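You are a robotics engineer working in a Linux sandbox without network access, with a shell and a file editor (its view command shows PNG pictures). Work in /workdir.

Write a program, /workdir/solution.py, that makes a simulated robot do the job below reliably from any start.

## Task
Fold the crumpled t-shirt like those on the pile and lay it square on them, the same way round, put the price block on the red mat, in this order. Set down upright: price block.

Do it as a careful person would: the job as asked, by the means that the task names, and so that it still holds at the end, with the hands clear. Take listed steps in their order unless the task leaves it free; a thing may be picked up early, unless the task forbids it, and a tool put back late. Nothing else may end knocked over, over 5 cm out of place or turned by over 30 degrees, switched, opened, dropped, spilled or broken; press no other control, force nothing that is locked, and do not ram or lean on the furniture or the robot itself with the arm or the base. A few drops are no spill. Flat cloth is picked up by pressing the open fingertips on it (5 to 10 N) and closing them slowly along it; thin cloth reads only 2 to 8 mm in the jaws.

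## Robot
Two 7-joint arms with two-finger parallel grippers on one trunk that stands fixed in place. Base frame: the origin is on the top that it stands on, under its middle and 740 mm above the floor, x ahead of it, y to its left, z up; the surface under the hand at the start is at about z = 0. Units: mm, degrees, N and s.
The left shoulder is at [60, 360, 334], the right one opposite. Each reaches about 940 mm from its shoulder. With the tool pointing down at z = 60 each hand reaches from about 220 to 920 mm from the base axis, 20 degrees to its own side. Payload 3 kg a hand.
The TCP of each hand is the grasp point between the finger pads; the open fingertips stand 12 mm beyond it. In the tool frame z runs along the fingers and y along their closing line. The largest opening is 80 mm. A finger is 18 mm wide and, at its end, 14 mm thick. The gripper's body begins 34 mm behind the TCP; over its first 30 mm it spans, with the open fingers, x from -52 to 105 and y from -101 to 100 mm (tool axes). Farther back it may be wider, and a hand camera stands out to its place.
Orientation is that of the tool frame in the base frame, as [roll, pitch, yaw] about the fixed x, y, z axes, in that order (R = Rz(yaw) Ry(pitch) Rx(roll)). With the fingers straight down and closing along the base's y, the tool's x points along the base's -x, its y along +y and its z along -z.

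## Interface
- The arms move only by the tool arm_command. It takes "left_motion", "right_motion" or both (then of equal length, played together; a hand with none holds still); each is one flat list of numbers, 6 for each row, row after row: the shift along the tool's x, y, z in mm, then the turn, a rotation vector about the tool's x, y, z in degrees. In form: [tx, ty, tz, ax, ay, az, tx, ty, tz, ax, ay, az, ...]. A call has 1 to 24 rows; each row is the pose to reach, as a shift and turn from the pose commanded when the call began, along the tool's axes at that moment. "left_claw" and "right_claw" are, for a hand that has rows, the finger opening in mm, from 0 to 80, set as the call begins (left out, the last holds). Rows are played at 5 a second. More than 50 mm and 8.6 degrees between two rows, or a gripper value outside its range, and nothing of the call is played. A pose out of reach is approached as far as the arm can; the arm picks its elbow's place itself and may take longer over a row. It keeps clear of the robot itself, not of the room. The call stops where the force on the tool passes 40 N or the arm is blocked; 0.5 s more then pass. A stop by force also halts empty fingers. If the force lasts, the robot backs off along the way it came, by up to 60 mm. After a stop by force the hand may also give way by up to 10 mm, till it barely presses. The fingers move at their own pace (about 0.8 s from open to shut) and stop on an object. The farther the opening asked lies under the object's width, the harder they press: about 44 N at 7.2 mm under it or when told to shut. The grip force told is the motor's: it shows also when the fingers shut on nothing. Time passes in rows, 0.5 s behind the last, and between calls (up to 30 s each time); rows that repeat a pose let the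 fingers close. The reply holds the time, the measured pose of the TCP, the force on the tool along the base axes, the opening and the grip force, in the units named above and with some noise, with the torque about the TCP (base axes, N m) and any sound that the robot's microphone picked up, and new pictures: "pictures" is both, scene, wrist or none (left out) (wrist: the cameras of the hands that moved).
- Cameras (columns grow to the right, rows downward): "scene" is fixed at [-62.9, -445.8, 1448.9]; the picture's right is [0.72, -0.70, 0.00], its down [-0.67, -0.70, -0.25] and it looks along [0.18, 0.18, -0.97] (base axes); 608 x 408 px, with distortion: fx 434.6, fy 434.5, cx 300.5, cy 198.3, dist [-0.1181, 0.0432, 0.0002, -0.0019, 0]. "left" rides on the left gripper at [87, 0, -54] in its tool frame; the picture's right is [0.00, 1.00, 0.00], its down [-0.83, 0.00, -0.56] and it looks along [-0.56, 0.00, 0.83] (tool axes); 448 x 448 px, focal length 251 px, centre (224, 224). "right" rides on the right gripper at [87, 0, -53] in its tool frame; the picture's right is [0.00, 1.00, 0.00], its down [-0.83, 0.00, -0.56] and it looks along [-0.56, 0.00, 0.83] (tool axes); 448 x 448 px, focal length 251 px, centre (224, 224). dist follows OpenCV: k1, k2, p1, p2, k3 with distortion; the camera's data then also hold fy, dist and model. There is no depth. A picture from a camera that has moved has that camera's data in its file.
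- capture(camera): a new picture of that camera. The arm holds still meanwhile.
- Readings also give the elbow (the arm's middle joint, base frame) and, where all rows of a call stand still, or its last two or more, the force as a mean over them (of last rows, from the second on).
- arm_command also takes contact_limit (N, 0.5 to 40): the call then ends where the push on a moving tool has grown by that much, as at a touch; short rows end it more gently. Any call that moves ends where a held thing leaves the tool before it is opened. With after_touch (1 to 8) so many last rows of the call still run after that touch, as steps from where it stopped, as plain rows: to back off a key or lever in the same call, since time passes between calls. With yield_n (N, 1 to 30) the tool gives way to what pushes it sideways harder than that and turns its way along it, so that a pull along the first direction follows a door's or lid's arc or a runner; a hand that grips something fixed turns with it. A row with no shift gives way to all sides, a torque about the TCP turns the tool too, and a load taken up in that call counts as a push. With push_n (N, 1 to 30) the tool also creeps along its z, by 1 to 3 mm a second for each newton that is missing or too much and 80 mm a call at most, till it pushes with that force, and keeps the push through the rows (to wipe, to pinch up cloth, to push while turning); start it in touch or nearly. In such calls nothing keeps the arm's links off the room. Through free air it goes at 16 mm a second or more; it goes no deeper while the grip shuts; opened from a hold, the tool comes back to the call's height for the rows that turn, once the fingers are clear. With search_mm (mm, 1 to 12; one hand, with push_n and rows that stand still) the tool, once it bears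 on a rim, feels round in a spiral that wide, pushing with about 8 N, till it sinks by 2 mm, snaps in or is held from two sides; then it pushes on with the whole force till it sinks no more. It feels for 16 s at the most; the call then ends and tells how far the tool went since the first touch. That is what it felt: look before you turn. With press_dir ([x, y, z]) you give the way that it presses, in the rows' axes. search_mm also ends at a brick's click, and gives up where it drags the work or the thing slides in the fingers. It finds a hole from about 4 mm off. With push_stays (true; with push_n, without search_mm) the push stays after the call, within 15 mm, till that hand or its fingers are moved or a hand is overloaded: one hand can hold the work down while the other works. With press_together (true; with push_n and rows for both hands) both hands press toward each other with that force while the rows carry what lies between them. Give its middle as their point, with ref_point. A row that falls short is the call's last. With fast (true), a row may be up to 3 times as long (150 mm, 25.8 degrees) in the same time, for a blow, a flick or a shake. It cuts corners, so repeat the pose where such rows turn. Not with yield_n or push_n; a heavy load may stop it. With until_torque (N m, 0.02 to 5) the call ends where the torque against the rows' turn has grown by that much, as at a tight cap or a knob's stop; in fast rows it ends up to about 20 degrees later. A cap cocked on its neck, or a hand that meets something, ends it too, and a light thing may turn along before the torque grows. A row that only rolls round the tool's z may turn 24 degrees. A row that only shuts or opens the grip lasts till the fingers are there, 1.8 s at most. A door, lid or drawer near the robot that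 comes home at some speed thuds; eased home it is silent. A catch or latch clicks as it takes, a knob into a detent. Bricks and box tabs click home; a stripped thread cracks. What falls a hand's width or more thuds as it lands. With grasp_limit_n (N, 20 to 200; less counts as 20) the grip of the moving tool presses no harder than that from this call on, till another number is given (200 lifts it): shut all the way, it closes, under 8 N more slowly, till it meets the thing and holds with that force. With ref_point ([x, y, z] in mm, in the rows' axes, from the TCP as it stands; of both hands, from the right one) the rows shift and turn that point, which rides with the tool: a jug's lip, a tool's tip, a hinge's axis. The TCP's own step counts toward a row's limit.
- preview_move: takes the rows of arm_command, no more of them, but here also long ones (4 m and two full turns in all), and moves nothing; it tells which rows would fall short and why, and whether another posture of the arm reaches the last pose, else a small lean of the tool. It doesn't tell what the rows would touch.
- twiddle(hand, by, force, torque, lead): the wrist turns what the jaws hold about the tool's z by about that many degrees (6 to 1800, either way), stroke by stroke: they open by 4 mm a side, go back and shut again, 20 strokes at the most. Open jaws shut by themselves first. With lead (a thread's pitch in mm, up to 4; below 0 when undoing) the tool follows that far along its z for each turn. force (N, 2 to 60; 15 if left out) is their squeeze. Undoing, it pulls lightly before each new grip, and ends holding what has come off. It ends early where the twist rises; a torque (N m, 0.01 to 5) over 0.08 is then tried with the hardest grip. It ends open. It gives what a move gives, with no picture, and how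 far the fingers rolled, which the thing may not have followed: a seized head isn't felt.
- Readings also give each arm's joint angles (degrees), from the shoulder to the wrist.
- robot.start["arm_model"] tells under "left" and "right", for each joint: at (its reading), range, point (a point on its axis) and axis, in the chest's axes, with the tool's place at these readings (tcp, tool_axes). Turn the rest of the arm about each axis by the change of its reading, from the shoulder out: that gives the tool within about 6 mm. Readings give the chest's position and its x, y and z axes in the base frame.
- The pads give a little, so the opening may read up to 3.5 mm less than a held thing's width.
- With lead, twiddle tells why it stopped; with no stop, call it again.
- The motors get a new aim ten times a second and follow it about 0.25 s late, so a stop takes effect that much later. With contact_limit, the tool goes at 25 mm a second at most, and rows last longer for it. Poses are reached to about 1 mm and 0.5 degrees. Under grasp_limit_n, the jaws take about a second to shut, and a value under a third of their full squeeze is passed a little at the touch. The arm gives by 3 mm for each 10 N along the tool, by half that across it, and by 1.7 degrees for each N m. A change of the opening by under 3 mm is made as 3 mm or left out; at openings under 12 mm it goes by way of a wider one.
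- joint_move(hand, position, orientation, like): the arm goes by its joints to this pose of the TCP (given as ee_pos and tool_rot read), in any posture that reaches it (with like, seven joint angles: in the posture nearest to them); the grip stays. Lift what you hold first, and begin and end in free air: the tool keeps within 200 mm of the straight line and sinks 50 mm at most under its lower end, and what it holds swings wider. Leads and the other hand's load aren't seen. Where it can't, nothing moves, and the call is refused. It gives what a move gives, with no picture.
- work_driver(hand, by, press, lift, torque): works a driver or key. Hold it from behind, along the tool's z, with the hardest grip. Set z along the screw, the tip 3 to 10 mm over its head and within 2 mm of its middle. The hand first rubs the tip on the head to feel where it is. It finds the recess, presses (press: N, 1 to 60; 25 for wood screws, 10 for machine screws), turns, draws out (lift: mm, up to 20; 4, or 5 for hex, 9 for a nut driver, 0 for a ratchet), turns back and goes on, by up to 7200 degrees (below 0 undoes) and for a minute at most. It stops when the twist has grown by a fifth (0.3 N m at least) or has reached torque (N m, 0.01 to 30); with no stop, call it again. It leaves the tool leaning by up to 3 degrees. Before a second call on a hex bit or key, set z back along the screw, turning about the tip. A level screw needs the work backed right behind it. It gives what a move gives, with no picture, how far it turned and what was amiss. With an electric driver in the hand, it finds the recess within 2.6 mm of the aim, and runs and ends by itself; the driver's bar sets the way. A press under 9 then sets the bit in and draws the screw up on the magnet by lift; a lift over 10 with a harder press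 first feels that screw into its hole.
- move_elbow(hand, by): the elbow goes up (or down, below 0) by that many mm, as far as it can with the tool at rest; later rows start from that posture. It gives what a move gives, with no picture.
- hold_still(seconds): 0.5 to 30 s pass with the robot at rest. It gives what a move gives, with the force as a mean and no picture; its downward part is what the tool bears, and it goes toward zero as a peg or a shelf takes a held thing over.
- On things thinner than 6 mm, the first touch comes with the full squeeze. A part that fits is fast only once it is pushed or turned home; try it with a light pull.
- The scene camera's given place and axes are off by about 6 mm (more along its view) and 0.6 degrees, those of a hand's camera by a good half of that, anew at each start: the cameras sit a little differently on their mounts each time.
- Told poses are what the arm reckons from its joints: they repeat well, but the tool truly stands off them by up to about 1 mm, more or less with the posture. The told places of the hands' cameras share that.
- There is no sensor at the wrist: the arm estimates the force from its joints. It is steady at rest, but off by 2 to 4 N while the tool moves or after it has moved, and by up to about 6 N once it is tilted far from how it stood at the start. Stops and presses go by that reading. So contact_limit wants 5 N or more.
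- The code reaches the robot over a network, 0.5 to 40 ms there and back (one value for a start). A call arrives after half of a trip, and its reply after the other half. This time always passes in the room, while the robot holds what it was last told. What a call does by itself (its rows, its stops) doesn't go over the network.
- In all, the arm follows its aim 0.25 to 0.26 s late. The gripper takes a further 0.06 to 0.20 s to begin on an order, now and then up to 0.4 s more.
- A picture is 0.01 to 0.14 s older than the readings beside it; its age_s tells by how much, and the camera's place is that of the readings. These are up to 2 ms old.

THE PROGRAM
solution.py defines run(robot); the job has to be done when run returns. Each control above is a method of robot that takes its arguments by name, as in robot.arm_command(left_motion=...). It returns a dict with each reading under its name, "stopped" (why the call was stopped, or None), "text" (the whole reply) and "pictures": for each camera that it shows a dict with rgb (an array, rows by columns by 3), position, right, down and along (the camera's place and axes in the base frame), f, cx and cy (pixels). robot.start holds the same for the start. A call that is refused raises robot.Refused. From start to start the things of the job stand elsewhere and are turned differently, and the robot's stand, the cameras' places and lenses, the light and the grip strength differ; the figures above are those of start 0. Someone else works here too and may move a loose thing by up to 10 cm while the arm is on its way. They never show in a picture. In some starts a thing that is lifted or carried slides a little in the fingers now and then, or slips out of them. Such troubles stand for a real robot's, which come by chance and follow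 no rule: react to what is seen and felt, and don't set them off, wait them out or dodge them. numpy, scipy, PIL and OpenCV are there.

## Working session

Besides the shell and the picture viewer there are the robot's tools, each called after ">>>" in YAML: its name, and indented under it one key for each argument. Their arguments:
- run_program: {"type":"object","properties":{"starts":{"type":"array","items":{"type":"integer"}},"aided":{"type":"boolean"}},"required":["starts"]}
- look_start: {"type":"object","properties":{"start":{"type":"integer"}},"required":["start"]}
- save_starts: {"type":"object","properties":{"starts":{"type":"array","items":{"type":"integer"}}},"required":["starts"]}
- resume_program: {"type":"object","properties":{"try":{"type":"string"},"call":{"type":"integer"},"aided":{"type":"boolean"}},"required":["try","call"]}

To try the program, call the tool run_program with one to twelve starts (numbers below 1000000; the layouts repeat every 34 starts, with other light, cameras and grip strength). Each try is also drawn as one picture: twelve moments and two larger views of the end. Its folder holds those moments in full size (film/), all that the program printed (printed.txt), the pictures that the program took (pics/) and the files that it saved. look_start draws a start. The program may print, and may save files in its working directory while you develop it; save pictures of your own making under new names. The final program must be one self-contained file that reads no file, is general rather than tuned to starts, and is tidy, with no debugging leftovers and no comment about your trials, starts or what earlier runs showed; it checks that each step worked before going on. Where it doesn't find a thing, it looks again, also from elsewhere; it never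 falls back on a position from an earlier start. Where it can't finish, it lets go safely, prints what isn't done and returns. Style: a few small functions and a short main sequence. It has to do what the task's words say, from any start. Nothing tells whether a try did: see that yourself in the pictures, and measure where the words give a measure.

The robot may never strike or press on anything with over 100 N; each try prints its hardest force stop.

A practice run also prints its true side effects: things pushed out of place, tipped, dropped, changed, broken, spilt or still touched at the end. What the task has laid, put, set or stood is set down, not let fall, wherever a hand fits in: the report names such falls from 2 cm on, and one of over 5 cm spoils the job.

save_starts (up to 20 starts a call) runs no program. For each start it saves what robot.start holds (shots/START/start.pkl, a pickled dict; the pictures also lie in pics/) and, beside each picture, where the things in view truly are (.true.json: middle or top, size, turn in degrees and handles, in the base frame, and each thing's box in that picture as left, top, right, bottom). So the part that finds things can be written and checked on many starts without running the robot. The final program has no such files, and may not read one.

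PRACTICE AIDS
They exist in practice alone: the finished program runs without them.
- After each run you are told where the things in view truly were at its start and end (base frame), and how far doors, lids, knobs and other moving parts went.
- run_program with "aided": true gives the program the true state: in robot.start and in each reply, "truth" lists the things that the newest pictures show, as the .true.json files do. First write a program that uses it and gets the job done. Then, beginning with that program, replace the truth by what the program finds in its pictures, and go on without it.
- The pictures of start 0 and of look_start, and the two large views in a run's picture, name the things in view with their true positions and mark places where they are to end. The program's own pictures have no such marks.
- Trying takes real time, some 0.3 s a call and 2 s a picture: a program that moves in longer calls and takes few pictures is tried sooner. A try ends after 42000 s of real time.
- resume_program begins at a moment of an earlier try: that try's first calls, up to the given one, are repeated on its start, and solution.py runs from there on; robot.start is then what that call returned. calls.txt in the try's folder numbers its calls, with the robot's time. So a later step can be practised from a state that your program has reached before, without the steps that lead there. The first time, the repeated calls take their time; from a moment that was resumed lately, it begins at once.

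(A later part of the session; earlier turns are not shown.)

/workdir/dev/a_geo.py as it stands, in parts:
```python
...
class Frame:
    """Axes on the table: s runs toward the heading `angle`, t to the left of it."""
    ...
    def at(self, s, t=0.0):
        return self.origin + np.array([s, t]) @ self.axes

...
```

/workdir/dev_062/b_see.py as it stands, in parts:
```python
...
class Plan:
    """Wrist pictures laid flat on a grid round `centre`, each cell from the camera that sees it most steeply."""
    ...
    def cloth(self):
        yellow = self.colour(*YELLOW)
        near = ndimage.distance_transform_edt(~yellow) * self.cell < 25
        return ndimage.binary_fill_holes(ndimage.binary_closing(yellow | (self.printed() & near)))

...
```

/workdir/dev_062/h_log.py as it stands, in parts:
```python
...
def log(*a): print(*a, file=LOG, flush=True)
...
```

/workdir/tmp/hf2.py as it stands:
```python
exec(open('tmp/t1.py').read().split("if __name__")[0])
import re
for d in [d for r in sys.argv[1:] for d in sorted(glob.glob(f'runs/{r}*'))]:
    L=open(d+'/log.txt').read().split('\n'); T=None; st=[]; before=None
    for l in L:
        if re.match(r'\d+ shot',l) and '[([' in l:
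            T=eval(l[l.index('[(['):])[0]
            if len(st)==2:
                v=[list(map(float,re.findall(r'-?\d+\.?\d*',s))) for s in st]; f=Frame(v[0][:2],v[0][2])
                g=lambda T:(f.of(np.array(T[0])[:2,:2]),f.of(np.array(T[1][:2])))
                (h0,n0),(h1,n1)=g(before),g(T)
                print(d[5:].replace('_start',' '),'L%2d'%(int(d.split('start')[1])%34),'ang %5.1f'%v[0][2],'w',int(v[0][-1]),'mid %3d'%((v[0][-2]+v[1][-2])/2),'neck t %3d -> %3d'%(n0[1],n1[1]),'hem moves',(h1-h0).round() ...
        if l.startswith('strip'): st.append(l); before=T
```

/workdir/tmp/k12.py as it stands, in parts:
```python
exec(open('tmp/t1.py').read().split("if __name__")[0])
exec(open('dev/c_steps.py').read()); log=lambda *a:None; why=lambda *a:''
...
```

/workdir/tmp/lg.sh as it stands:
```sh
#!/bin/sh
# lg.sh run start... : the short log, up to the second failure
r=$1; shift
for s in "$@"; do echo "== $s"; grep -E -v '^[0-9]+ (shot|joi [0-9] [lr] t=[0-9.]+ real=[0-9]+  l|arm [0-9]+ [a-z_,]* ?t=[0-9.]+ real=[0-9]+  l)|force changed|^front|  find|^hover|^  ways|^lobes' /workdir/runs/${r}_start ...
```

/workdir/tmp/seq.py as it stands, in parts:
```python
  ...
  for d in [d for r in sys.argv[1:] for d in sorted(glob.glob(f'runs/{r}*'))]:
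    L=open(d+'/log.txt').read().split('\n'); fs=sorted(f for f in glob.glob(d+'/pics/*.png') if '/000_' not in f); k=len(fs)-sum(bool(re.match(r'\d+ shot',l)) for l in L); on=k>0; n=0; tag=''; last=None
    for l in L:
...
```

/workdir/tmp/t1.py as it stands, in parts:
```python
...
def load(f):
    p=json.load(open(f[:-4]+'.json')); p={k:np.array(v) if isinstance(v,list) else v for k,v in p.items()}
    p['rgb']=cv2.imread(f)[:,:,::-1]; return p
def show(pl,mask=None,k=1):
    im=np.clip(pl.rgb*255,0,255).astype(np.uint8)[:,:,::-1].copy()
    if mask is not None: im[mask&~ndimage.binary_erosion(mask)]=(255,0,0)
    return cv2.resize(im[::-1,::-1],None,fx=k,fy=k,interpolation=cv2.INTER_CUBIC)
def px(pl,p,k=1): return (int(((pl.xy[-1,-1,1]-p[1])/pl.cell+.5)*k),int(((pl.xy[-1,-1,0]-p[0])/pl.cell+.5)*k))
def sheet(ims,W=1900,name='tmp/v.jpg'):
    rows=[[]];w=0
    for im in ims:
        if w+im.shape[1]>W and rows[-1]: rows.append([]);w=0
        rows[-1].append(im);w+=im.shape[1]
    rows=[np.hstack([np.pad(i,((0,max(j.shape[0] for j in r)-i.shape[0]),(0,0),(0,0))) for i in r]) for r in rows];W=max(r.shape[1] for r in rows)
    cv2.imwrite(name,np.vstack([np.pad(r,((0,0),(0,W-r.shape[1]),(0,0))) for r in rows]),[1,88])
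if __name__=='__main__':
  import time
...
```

>>> run_program:
  starts: [240,243,245,247,250,259,261,265,270,271,241,242]
  aided: true

```text
start 240: the program ran to its end; ended at 387 s after 210 calls; force stops 0; side effects: shirt pile was pushed out of place; picture: runs/064_start240/film.png
truly, at the start (base frame, mm): yellow t-shirt middle [143.0, 95.0, 28.0], its own corners (two of the hem, then the upper outer ends) [[208.0, 103.0, 2.0], [148.0, 172.0, 2.0], [109.0, 186.0, 1.0], [215.0, 36.0, 1.0]], the middle of its top edge [43.0, 75.0, 2.0], 21% lying open; price block middle [381.0, 768.0, 17.0], turned 27.0 degrees; red mat top [375.0, 575.0, 3.0], turned 90.0 degrees
truly, at the end (base frame, mm): yellow t-shirt middle [75.0, 579.0, 53.0], its own corners (two of the hem, then the upper outer ends) [[-27.0, 587.0, 51.0], [-1.0, 632.0, 50.0], [40.0, 578.0, 47.0], [72.0, 482.0, 50.0]], the middle of its top edge [-30.0, 592.0, 55.0], 27% lying open; price block middle [373.0, 575.0, 20.0], turned 90.0 degrees; red mat top [375.0, 575.0, 3.0], turned 90.0 degrees
Not done: the shirt lies on the pile, but not quite square.

start 243: the program ran to its end; ended at 356 s after 209 calls; force stops 0; side effects: none; picture: runs/064_start243/film.png
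truly, at the start (base frame, mm): yellow t-shirt middle [196.0, 23.0, 28.0], its own corners (two of the hem, then the upper outer ends) [[261.0, 25.0, 2.0], [208.0, 99.0, 2.0], [171.0, 116.0, 1.0], [262.0, -42.0, 1.0]], the middle of its top edge [94.0, 13.0, 2.0], 20% lying open; price block middle [390.0, 743.0, 17.0], turned -70.0 degrees; red mat top [375.0, 575.0, 3.0], turned 90.0 degrees
truly, at the end (base frame, mm): yellow t-shirt middle [190.0, 550.0, 41.0], its own corners (two of the hem, then the upper outer ends) [[235.0, 401.0, 11.0], [145.0, 455.0, 21.0], [160.0, 668.0, 43.0], [189.0, 494.0, 20.0]], the middle of its top edge [75.0, 554.0, 43.0], 36% lying open; price block middle [377.0, 573.0, 20.0], turned -90.0 degrees; red mat top [375.0, 575.0, 3.0], turned 90.0 degrees
Not done: the shirt lies on the pile, but not quite square.

start 245: the program ran to its end; ended at 381 s after 216 calls; force stops 0; side effects: none; picture: runs/064_start245/film.png
truly, at the start (base frame, mm): yellow t-shirt middle [161.0, 88.0, 28.0], its own corners (two of the hem, then the upper outer ends) [[226.0, 78.0, 2.0], [187.0, 161.0, 2.0], [154.0, 184.0, 1.0], [215.0, 12.0, 1.0]], the middle of its top edge [60.0, 97.0, 2.0], 20% lying open; price block middle [374.0, 684.0, 17.0], turned -89.0 degrees; red mat top [375.0, 575.0, 3.0], turned 90.0 degrees; folded yellow t-shirt middle [145.0, 568.0, 31.0], turned 72.0 degrees; folded yellow t-shirt middle [136.0, 566.0, 10.0], turned 70.0 degrees
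truly, at the end (base frame, mm): yellow t-shirt middle [150.0, 568.0, 51.0], its own corners (two of the hem, then the upper outer ends) [[22.0, 579.0, 52.0], [50.0, 625.0, 50.0], [151.0, 626.0, 54.0], [164.0, 550.0, 56.0]], the middle of its top edge [65.0, 567.0, 51.0], 31% lying open; price block middle [377.0, 572.0, 20.0], turned -91.0 degrees; red mat top [375.0, 575.0, 3.0], turned 90.0 degrees
Done.

start 247: the program ran to its end; ended at 186 s after 103 calls; force stops 0; side effects: none; picture: runs/064_start247/film.png
truly, at the start (base frame, mm): yellow t-shirt middle [288.0, -385.0, 28.0], its own corners (two of the hem, then the upper outer ends) [[343.0, -421.0, 2.0], [342.0, -329.0, 2.0], [321.0, -294.0, 1.0], [306.0, -477.0, 1.0]], the middle of its top edge [199.0, -336.0, 2.0], 21% lying open; price block middle [453.0, 296.0, 17.0], turned 5.0 degrees; red mat top [425.0, 125.0, 3.0], turned 90.0 degrees
truly, at the end (base frame, mm): yellow t-shirt middle [419.0, -227.0, 10.0], its own corners (two of the hem, then the upper outer ends) [[274.0, -379.0, 3.0], [285.0, -76.0, 6.0], [426.0, 1.0, 1.0], [445.0, -462.0, 6.0]], the middle of its top edge [448.0, -221.0, 6.0], 53% lying open; price block middle [453.0, 296.0, 17.0], turned 5.0 degrees; red mat top [425.0, 125.0, 3.0], turned 90.0 degrees
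Stopped, because the step "lay flat" does not come out right. Not done: fold the shirt; lay it square on the pile; put the price block on the red mat.

start 250: the program ran to its end; ended at 357 s after 193 calls; force stops 0; side effects: none; picture: runs/064_start250/film.png
truly, at the start (base frame, mm): yellow t-shirt middle [315.0, -203.0, 28.0], its own corners (two of the hem, then the upper outer ends) [[366.0, -245.0, 2.0], [375.0, -154.0, 2.0], [358.0, -116.0, 1.0], [322.0, -296.0, 1.0]], the middle of its top edge [232.0, -144.0, 2.0], 20% lying open; price block middle [436.0, 357.0, 17.0], turned -61.0 degrees; red mat top [425.0, 225.0, 3.0], turned 90.0 degrees; folded yellow t-shirt middle [273.0, 151.0, 31.0], turned 83.0 degrees; folded yellow t-shirt middle [263.0, 155.0, 10.0], turned 80.0 degrees
truly, at the end (base frame, mm): yellow t-shirt middle [263.0, 138.0, 55.0], its own corners (two of the hem, then the upper outer ends) [[138.0, 124.0, 45.0], [164.0, 186.0, 55.0], [242.0, 121.0, 49.0], [254.0, 57.0, 48.0]], the middle of its top edge [280.0, 159.0, 66.0], 29% lying open; price block middle [425.0, 239.0, 20.0], turned -90.0 degrees; red mat top [425.0, 225.0, 3.0], turned 90.0 degrees
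Done.

start 259: the program ran to its end; ended at 383 s after 208 calls; force stops 0; side effects: none; picture: runs/064_start259/film.png
truly, at the start (base frame, mm): yellow t-shirt middle [286.0, -9.0, 28.0], its own corners (two of the hem, then the upper outer ends) [[351.0, -22.0, 2.0], [314.0, 63.0, 2.0], [282.0, 87.0, 1.0], [337.0, -87.0, 1.0]], the middle of its top edge [185.0, 2.0, 2.0], 20% lying open; price block middle [392.0, 667.0, 17.0], turned -30.0 degrees; red mat top [425.0, 525.0, 3.0], turned 90.0 degrees; folded yellow t-shirt middle [185.0, 596.0, 31.0], turned 96.0 degrees; folded yellow t-shirt middle [173.0, 588.0, 10.0], turned 93.0 degrees
truly, at the end (base frame, mm): yellow t-shirt middle [198.0, 611.0, 53.0], its own corners (two of the hem, then the upper outer ends) [[74.0, 581.0, 57.0], [86.0, 630.0, 58.0], [184.0, 641.0, 48.0], [220.0, 582.0, 50.0]], the middle of its top edge [117.0, 601.0, 47.0], 31% lying open; price block middle [426.0, 512.0, 20.0], turned -90.0 degrees; red mat top [425.0, 525.0, 3.0], turned 90.0 degrees
Done.

start 261: the program ran to its end; ended at 377 s after 192 calls; force stops 0; side effects: none; picture: runs/064_start261/film.png
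truly, at the start (base frame, mm): yellow t-shirt middle [302.0, -274.0, 28.0], its own corners (two of the hem, then the upper outer ends) [[367.0, -275.0, 2.0], [317.0, -199.0, 2.0], [280.0, -180.0, 1.0], [366.0, -342.0, 1.0]], the middle of its top edge [200.0, -281.0, 2.0], 21% lying open; price block middle [456.0, 343.0, 17.0], turned 89.0 degrees; red mat top [425.0, 225.0, 3.0], turned 90.0 degrees
truly, at the end (base frame, mm): yellow t-shirt middle [230.0, 137.0, 54.0], its own corners (two of the hem, then the upper outer ends) [[114.0, 120.0, 52.0], [150.0, 179.0, 50.0], [219.0, 147.0, 47.0], [217.0, 67.0, 53.0]], the middle of its top edge [133.0, 164.0, 49.0], 27% lying open; price block middle [423.0, 239.0, 20.0], turned 90.0 degrees; red mat top [425.0, 225.0, 3.0], turned 90.0 degrees
Done.

start 265: the program ran to its end; ended at 445 s after 246 calls; force stops 0; side effects: none; picture: runs/064_start265/film.png
truly, at the start (base frame, mm): yellow t-shirt middle [168.0, 60.0, 28.0], its own corners (two of the hem, then the upper outer ends) [[224.0, 27.0, 2.0], [218.0, 119.0, 2.0], [195.0, 152.0, 1.0], [190.0, -31.0, 1.0]], the middle of its top edge [76.0, 104.0, 2.0], 21% lying open; price block middle [345.0, 818.0, 17.0], turned -127.0 degrees; red mat top [325.0, 575.0, 3.0], turned 90.0 degrees; folded yellow t-shirt middle [127.0, 640.0, 31.0], turned 101.0 degrees; folded yellow t-shirt middle [116.0, 628.0, 10.0], turned 99.0 degrees
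truly, at the end (base frame, mm): yellow t-shirt middle [126.0, 662.0, 47.0], its own corners (two of the hem, then the upper outer ends) [[31.0, 604.0, 43.0], [38.0, 691.0, 53.0], [105.0, 689.0, 49.0], [162.0, 529.0, 48.0]], the middle of its top edge [28.0, 671.0, 43.0], 29% lying open; price block middle [325.0, 573.0, 20.0], turned -91.0 degrees; red mat top [325.0, 575.0, 3.0], turned 90.0 degrees
Not done: the shirt lies on the pile, but not quite square.

start 270: the program ran to its end; ended at 345 s after 186 calls; force stops 0; side effects: none; picture: runs/064_start270/film.png
truly, at the start (base frame, mm): yellow t-shirt middle [263.0, 155.0, 28.0], its own corners (two of the hem, then the upper outer ends) [[328.0, 156.0, 2.0], [276.0, 231.0, 2.0], [239.0, 248.0, 1.0], [328.0, 89.0, 1.0]], the middle of its top edge [161.0, 146.0, 2.0], 20% lying open; price block middle [401.0, 729.0, 17.0], turned 59.0 degrees; red mat top [375.0, 575.0, 3.0], turned 90.0 degrees; folded yellow t-shirt middle [186.0, 603.0, 31.0], turned 112.0 degrees; folded yellow t-shirt middle [179.0, 595.0, 10.0], turned 110.0 degrees
truly, at the end (base frame, mm): yellow t-shirt middle [187.0, 596.0, 55.0], its own corners (two of the hem, then the upper outer ends) [[97.0, 517.0, 57.0], [86.0, 599.0, 57.0], [162.0, 606.0, 46.0], [163.0, 574.0, 47.0]], the middle of its top edge [206.0, 615.0, 70.0], 27% lying open; price block middle [374.0, 573.0, 20.0], turned 90.0 degrees; red mat top [375.0, 575.0, 3.0], turned 90.0 degrees
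Done.

start 271: the program ran to its end; ended at 316 s after 183 calls; force stops 0; side effects: none; picture: runs/064_start271/film.png
truly, at the start (base frame, mm): yellow t-shirt middle [303.0, 66.0, 28.0], its own corners (two of the hem, then the upper outer ends) [[358.0, 30.0, 2.0], [357.0, 122.0, 2.0], [336.0, 157.0, 1.0], [320.0, -26.0, 1.0]], the middle of its top edge [214.0, 116.0, 2.0], 20% lying open; price block middle [331.0, 747.0, 17.0], turned 28.0 degrees; red mat top [425.0, 525.0, 3.0], turned 90.0 degrees; folded yellow t-shirt middle [204.0, 548.0, 31.0], turned 111.0 degrees; folded yellow t-shirt middle [196.0, 540.0, 10.0], turned 109.0 degrees
truly, at the end (base frame, mm): yellow t-shirt middle [216.0, 551.0, 55.0], its own corners (two of the hem, then the upper outer ends) [[140.0, 482.0, 51.0], [119.0, 568.0, 51.0], [213.0, 538.0, 46.0], [248.0, 473.0, 60.0]], the middle of its top edge [107.0, 531.0, 43.0], 28% lying open; price block middle [426.0, 523.0, 20.0], turned 60.0 degrees; red mat top [425.0, 525.0, 3.0], turned 90.0 degrees
Done.

start 241: the program ran to its end; ended at 331 s after 189 calls; force stops 0; side effects: none; picture: runs/064_start241/film.png
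truly, at the start (base frame, mm): yellow t-shirt middle [166.0, -113.0, 28.0], its own corners (two of the hem, then the upper outer ends) [[109.0, -80.0, 2.0], [114.0, -171.0, 2.0], [137.0, -206.0, 1.0], [145.0, -22.0, 1.0]], the middle of its top edge [256.0, -159.0, 2.0], 20% lying open; price block middle [132.0, -719.0, 17.0], turned -151.0 degrees; red mat top [25.0, -575.0, 3.0], turned -90.0 degrees
truly, at the end (base frame, mm): yellow t-shirt middle [311.0, -513.0, 56.0], its own corners (two of the hem, then the upper outer ends) [[423.0, -537.0, 59.0], [399.0, -593.0, 56.0], [308.0, -491.0, 52.0], [379.0, -439.0, 61.0]], the middle of its top edge [295.0, -549.0, 63.0], 28% lying open; price block middle [27.0, -575.0, 20.0], turned -90.0 degrees; red mat top [25.0, -575.0, 3.0], turned -90.0 degrees
Done.

start 242: the program ran to its end; ended at 342 s after 188 calls; force stops 0; side effects: none; picture: runs/064_start242/film.png
truly, at the start (base frame, mm): yellow t-shirt middle [188.0, -71.0, 28.0], its own corners (two of the hem, then the upper outer ends) [[123.0, -59.0, 2.0], [161.0, -143.0, 2.0], [194.0, -167.0, 1.0], [136.0, 7.0, 1.0]], the middle of its top edge [289.0, -81.0, 2.0], 20% lying open; price block middle [10.0, -755.0, 17.0], turned 105.0 degrees; red mat top [25.0, -575.0, 3.0], turned -90.0 degrees; folded yellow t-shirt middle [250.0, -614.0, 31.0], turned -68.0 degrees; folded yellow t-shirt middle [258.0, -606.0, 10.0], turned -71.0 degrees
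truly, at the end (base frame, mm): yellow t-shirt middle [236.0, -614.0, 54.0], its own corners (two of the hem, then the upper outer ends) [[314.0, -533.0, 51.0], [333.0, -592.0, 52.0], [226.0, -647.0, 49.0], [219.0, -568.0, 50.0]], the middle of its top edge [334.0, -577.0, 50.0], 27% lying open; price block middle [23.0, -576.0, 20.0], turned 60.0 degrees; red mat top [25.0, -575.0, 3.0], turned -90.0 degrees
Done.
```

```bash
cd /workdir; python3 tmp/seq.py 064; python3 tmp/hf2.py 064; grep -H '^drift' runs/064*/log.txt | sed -E 's#runs/064_start##;s#/log.txt:drift##' | tr '\n' '|'
```

```text
064 240 L 2 ang   3.5 w 177 mid  -2 neck t -12 -> -12 hem moves [[141, 1], [143, 1]] neck-hem s -125 hem t [-36.  27.] top off -13
064 241 L 3 ang 181.0 w 187 mid  -9 neck t  10 ->  23 hem moves [[3, 0], [3, 1]] neck-hem s -106 hem t [-36.  36.] top off 23
064 242 L 4 ang 181.5 w 168 mid  -1 neck t   3 ->   5 hem moves [[2, -1], [1, 2]] neck-hem s -118 hem t [-37.  27.] top off 5
064 243 L 5 ang   0.5 w 190 mid  -6 neck t   3 ->   2 hem moves [[152, 5], [154, 7]] neck-hem s -123 hem t [-39.  33.] top off -3
064 245 L 7 ang  -1.0 w 202 mid   9 neck t   2 ->  -5 hem moves [[154, 9], [161, 3]] neck-hem s -116 hem t [-32.  23.] top off -11
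064 250 L12 ang   1.0 w 206 mid  -7 neck t   0 ->   6 hem moves [[121, 6], [122, 7]] neck-hem s -114 hem t [-31.  26.] top off 0
064 259 L21 ang   1.5 w 190 mid  -5 neck t   1 ->   1 hem moves [[121, 13], [126, 6]] neck-hem s -110 hem t [-41.  26.] top off -7
064 261 L23 ang   2.0 w 186 mid   0 neck t  -2 ->  -7 hem moves [[114, -8], [113, -14]] neck-hem s -113 hem t [-47.  17.] top off 3
064 265 L27 ang   0.5 w 202 mid  -2 neck t  -4 ->   7 hem moves [[260, 2], [254, -2]] neck-hem s -62 hem t [-34.  52.] top off 8
064 270 L32 ang   3.5 w 192 mid  -4 neck t  -1 ->  -2 hem moves [[148, 8], [150, 5]] neck-hem s -116 hem t [-43.  44.] top off -8
064 271 L33 ang   1.5 w 172 mid  -1 neck t   1 ->   4 hem moves [[131, 16], [134, 19]] neck-hem s -109 hem t [-42.  41.] top off -12
240 4 0 w 190|242 8 -1 w 194|243 9 3 w 192|261 2 -14 w 189|271 15 17 w 198|
```

View /workdir/tmp/v.jpg

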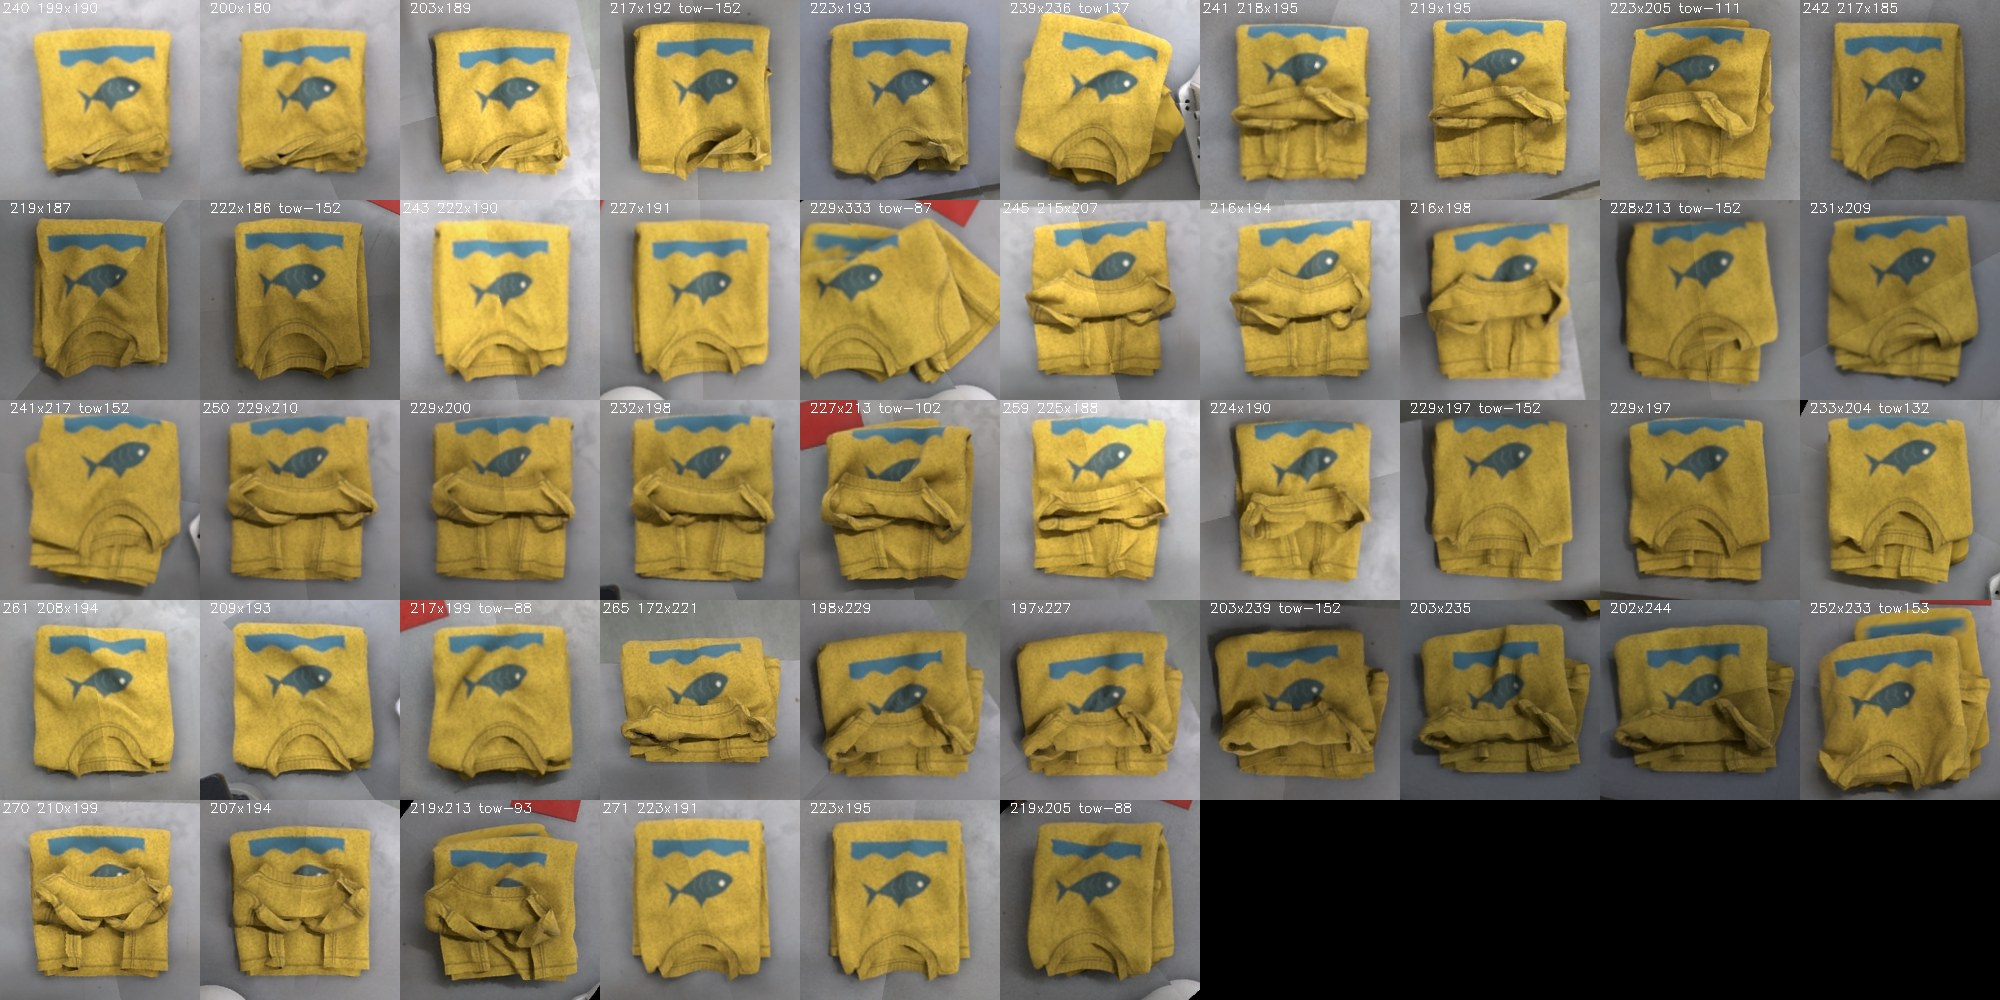

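```bash
cd /workdir; for s in 241 245 250 259 265 270; do grep -h FAILED runs/064_start$s/log.txt | head -1 | cut -c1-100; done; cat > tmp/dr.py <<'E'
exec(open('tmp/t1.py').read().split("if __name__")[0])
import re
ims=[]
for d in [d for r in sys.argv[1:] for d in sorted(glob.glob(f'runs/{r}*'))]:
    L=open(d+'/log.txt').read().split('\n'); fs=sorted(f for f in glob.glob(d+'/pics/*.png') if '/000_' not in f); k=0; st=[]
    for l in L:
        if re.match(r'\d+ shot',l): k+=1
        if l.startswith('strip') and not st: st=[k,list(map(float,re.findall(r'-?\d+\.?\d*',l)))]
        if l.startswith('site'): front=float(l.split()[1])
    if not st: continue
    k,v=st; hem=Frame(v[:2],v[2]); hem=Frame(hem.at(max(0,min(215,front-195)-v[0])),v[2])
    P=[load(f) for f in fs[k:k+2]]; pl=Plan(P,hem.origin,170,z=12); im=show(pl,pl.cloth(),1.8)
    cv2.polylines(im,[np.int32([px(pl,hem.at(s,t),1.8) for s,t in ((60,-94),(0,-94),(0,94),(60,94))])],False,(0,0,255),1)
    cv2.putText(im,d[-3:],(2,12),0,.45,(255,255,255),1); ims.append(im)
    if len(ims)<3: ims+=[cv2.resize(p['rgb'][:,:,::-1],im.shape[:2]) for p in P]
sheet(ims,1900)
E
python3 tmp/dr.py 064
```

```text
FAILED fold_half the shirt does not lie as expected
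FAILED fold_half the shirt does not lie as expected
FAILED fold_half the shirt does not lie as expected
FAILED fold_half the shirt does not lie as expected
FAILED fold_half the shirt does not lie as expected
FAILED fold_half the shirt does not lie as expected
```

View /workdir/tmp/v.jpg

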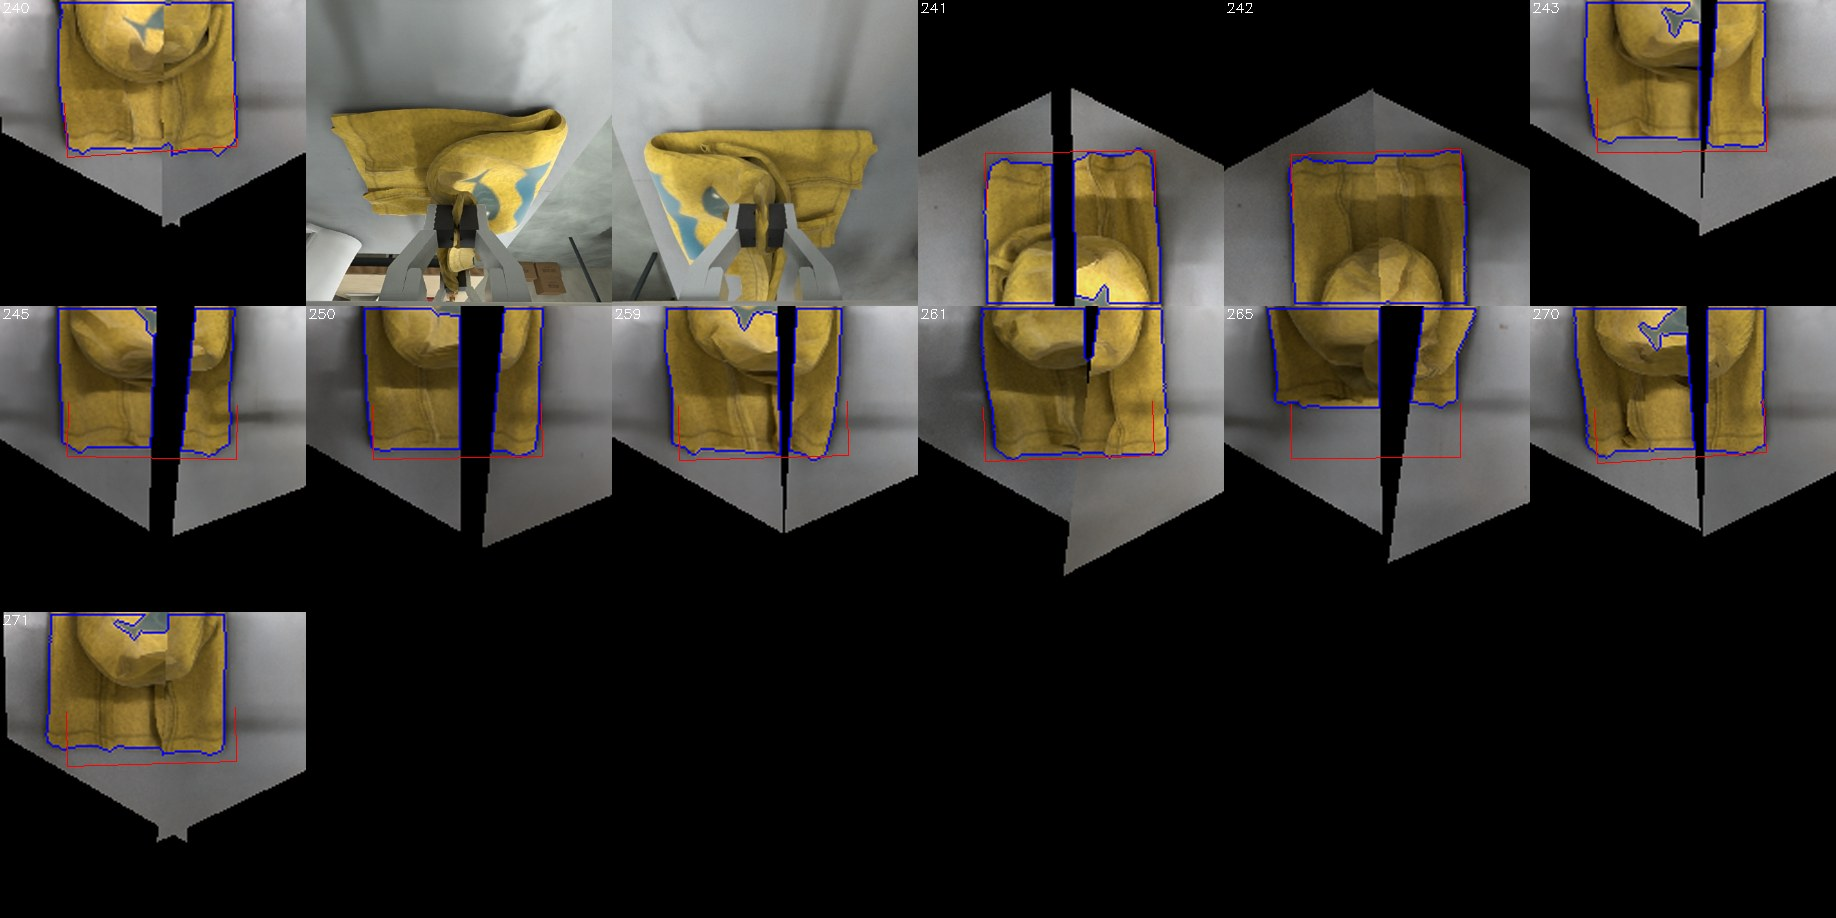

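```bash
cd /workdir; N=2 W=200 sh tmp/lg.sh 064 247 | head -24; grep -A14 '^draw' runs/064_start243/log.txt | cut -c1-200 | head -16; grep -A16 '^draw 137' runs/064_start240/log.txt | cut -c1-220; grep -E '^stage|^folded|^landing' runs/064_start240/log.txt
```

```text
== 247
trueblock (453.0, 296.0, 95.0)
truepile (229.0, 92.0, 158.0)
folded [229. 91.] 157.1 225x183 top 34
site 519.0 [ 290. -388.] [ 90. -25.] 0.0 [[453.0, 296.0]] 
cuffs [ 7. 11.] [-46. -23.]
hem 317 0.987
 ["right SHORT row 4 (row 4: meets the robot's body; short by 12.0 mm and 6.0 degrees)"]
FAILED lay_flat an arm did not get there: out of reach
 ["right SHORT row 5 (row 5: meets the robot's body; short by 32.0 mm and 0.0 degrees)"]
flat [ 278. -184.] -2.0 390 0.858 229.0
NOT DONE lay_flat
 ["right SHORT row 4 (row 4: meets the robot's body; short by 11.0 mm and 6.0 degrees)"]
FAILED lay_flat an arm did not get there: out of reach
 ["right SHORT row 5 (row 5: meets the robot's body; short by 34.0 mm and 0.0 degrees)"]
flat [ 278. -184.] -2.0 390 0.858 230.0
NOT DONE lay_flat
draw -87 [ -0. -52.] 62
  ways [('l', 57, 15), ('l', 83, 38), ('r', 470, 418)] 
146 joi 0 l t=269.4 real=1740  l(249 410 122) F0 o79.7 j-7,-4,164,7 r(330 -639 480) F1 o79.5 j-37,0,135,-11
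148 arm 11  t=272.1 real=1765  l(250 412 21) F4 o61.8 j12,-2,166,16 r(330 -639 480) F1 o79.5 j-37,0,135,-11
149 arm 1  t=272.8 real=1776  l(250 412 21) F4 o61.8 j12,-2,166,16 r(330 -639 480) F1 o79.5 j-37,0,135,-11
150 arm 5  t=274.9 real=1811  l(263 383 22) F9 o6.2 j12,1,165,20 r(330 -639 480) F1 o79.5 j-37,0,135,-11
leans [33]
151 arm 16  t=278.6 real=1867  l(130 662 66) F-2 o5.4 j10,-27,154,-24 r(330 -639 480) F1 o79.5 j-37,0,135,-11
152 arm 8  t=281.1 real=1897  l(142 688 104) F-3 o28.5 j6,-28,150,-24 r(330 -639 480) F1 o79.5 j-37,0,135,-11
153 arm 4  t=282.4 real=1900  l(142 689 173) F-3 o79.8 j-5,-28,149,-26 r(330 -639 480) F1 o79.5 j-37,0,135,-11
154 joi 0 l t=283.9 real=1901  l(209 619 330) F-3 o79.8 j-35,-1,149,1 r(330 -639 480) F1 o79.5 j-37,0,135,-11
155 shot left [([[235, 401, 11], [145, 455, 21], [160, 668, 43], [189, 494, 20]], [75.0, 554.0, 43.0], 0.36, 80.0)]
156 joi 0 l t=285.1 real=1902  l(132 644 330) F-1 o79.8 j-35,-1,150,-1 r(330 -639 480) F1 o79.5 j-37,0,135,-11
157 shot left [([[235, 401, 11], [145, 455, 21], [160, 668, 43], [189, 494, 20]], [75.0, 554.0, 43.0], 0.36, 80.0)]
158 joi 0 l t=286.9 real=1904  l(243 555 330) F-2 o79.8 j-41,-1,154,2 r(330 -639 480) F1 o79.5 j-37,0,135,-11
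draw 137 [-70.  64.] 65
  ways [('l', 82, 24), ('l', 108, 67), ('r', 910, 838)] 
174 joi 0 l t=328.3 real=2014  l(-61 770 122) F0 o79.8 j15,-32,138,-36 r(330 -640 480) F0 o80.0 j-37,0,135,-11
176 arm 11  t=331.1 real=2029  l(-61 771 22) F5 o64.9 j32,-29,135,-32 r(331 -640 480) F0 o80.0 j-37,0,135,-11
177 arm 1  t=331.8 real=2036  l(-61 771 22) F5 o64.9 j32,-29,135,-32 r(331 -640 480) F0 o80.0 j-37,0,135,-11
178 arm 5  t=333.9 real=2061  l(-82 798 23) F7 o4.4 j35,-29,130,-31 r(331 -640 480) F0 o80.0 j-37,0,135,-11
leans [-43]
truepile (63.0, 569.0, -156.0)
179 arm 18  t=338.0 real=2113  l(116 486 68) F6 o4.4 j0,-16,172,-10 r(330 -640 480) F0 o80.0 j-37,0,135,-11
180 arm 7  t=340.9 real=2149  l(142 499 98) F-2 o26.5 j-5,-14,169,-8 r(330 -640 480) F1 o80.0 j-37,0,135,-11
181 arm 4  t=342.3 real=2150  l(142 499 169) F-2 o80.0 j-15,-13,164,-8 r(330 -640 480) F1 o80.0 j-37,0,135,-11
182 joi 0 l t=344.1 real=2151  l(101 600 330) F-2 o80.0 j-46,-2,157,0 r(331 -640 480) F0 o80.0 j-37,0,135,-11
183 shot left [([[-27, 587, 51], [-1, 632, 50], [40, 578, 47], [72, 482, 50]], [-30.0, 592.0, 55.0], 0.27, 78.0)]
184 joi 0 l t=345.4 real=2152  l(21 604 330) F-2 o80.0 j-45,0,156,-3 r(331 -640 480) F0 o80.0 j-37,0,135,-11
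185 shot left [([[-27, 587, 51], [-1, 632, 50], [40, 578, 47], [72, 482, 50]], [-30.0, 592.0, 55.0], 0.27, 78.0)]
folded [ 64. 569.] 176.1 239x236 top 62
square [-111. -106.] [101.  87.]
folded [ 59. 568.] 166.0 225x186 top 33
folded [ 282. -119.] 169.4 199x190 top 26
folded [ 59. 568.] 166.0 225x186 top 33
folded [ 281. -126.] 168.7 200x180 top 27
stage False (256, '[165. 834.] 166.0')
stage True (62, '[-145.  878.] 166.0')
folded [324. 213.] -103.3 203x189 top 26
folded [125. 880.] -98.6 217x192 top 22
folded [-139.  871.] 170.5 223x193 top 16
landing [ 0 -6]
folded [ 64. 569.] 176.1 239x236 top 62
```

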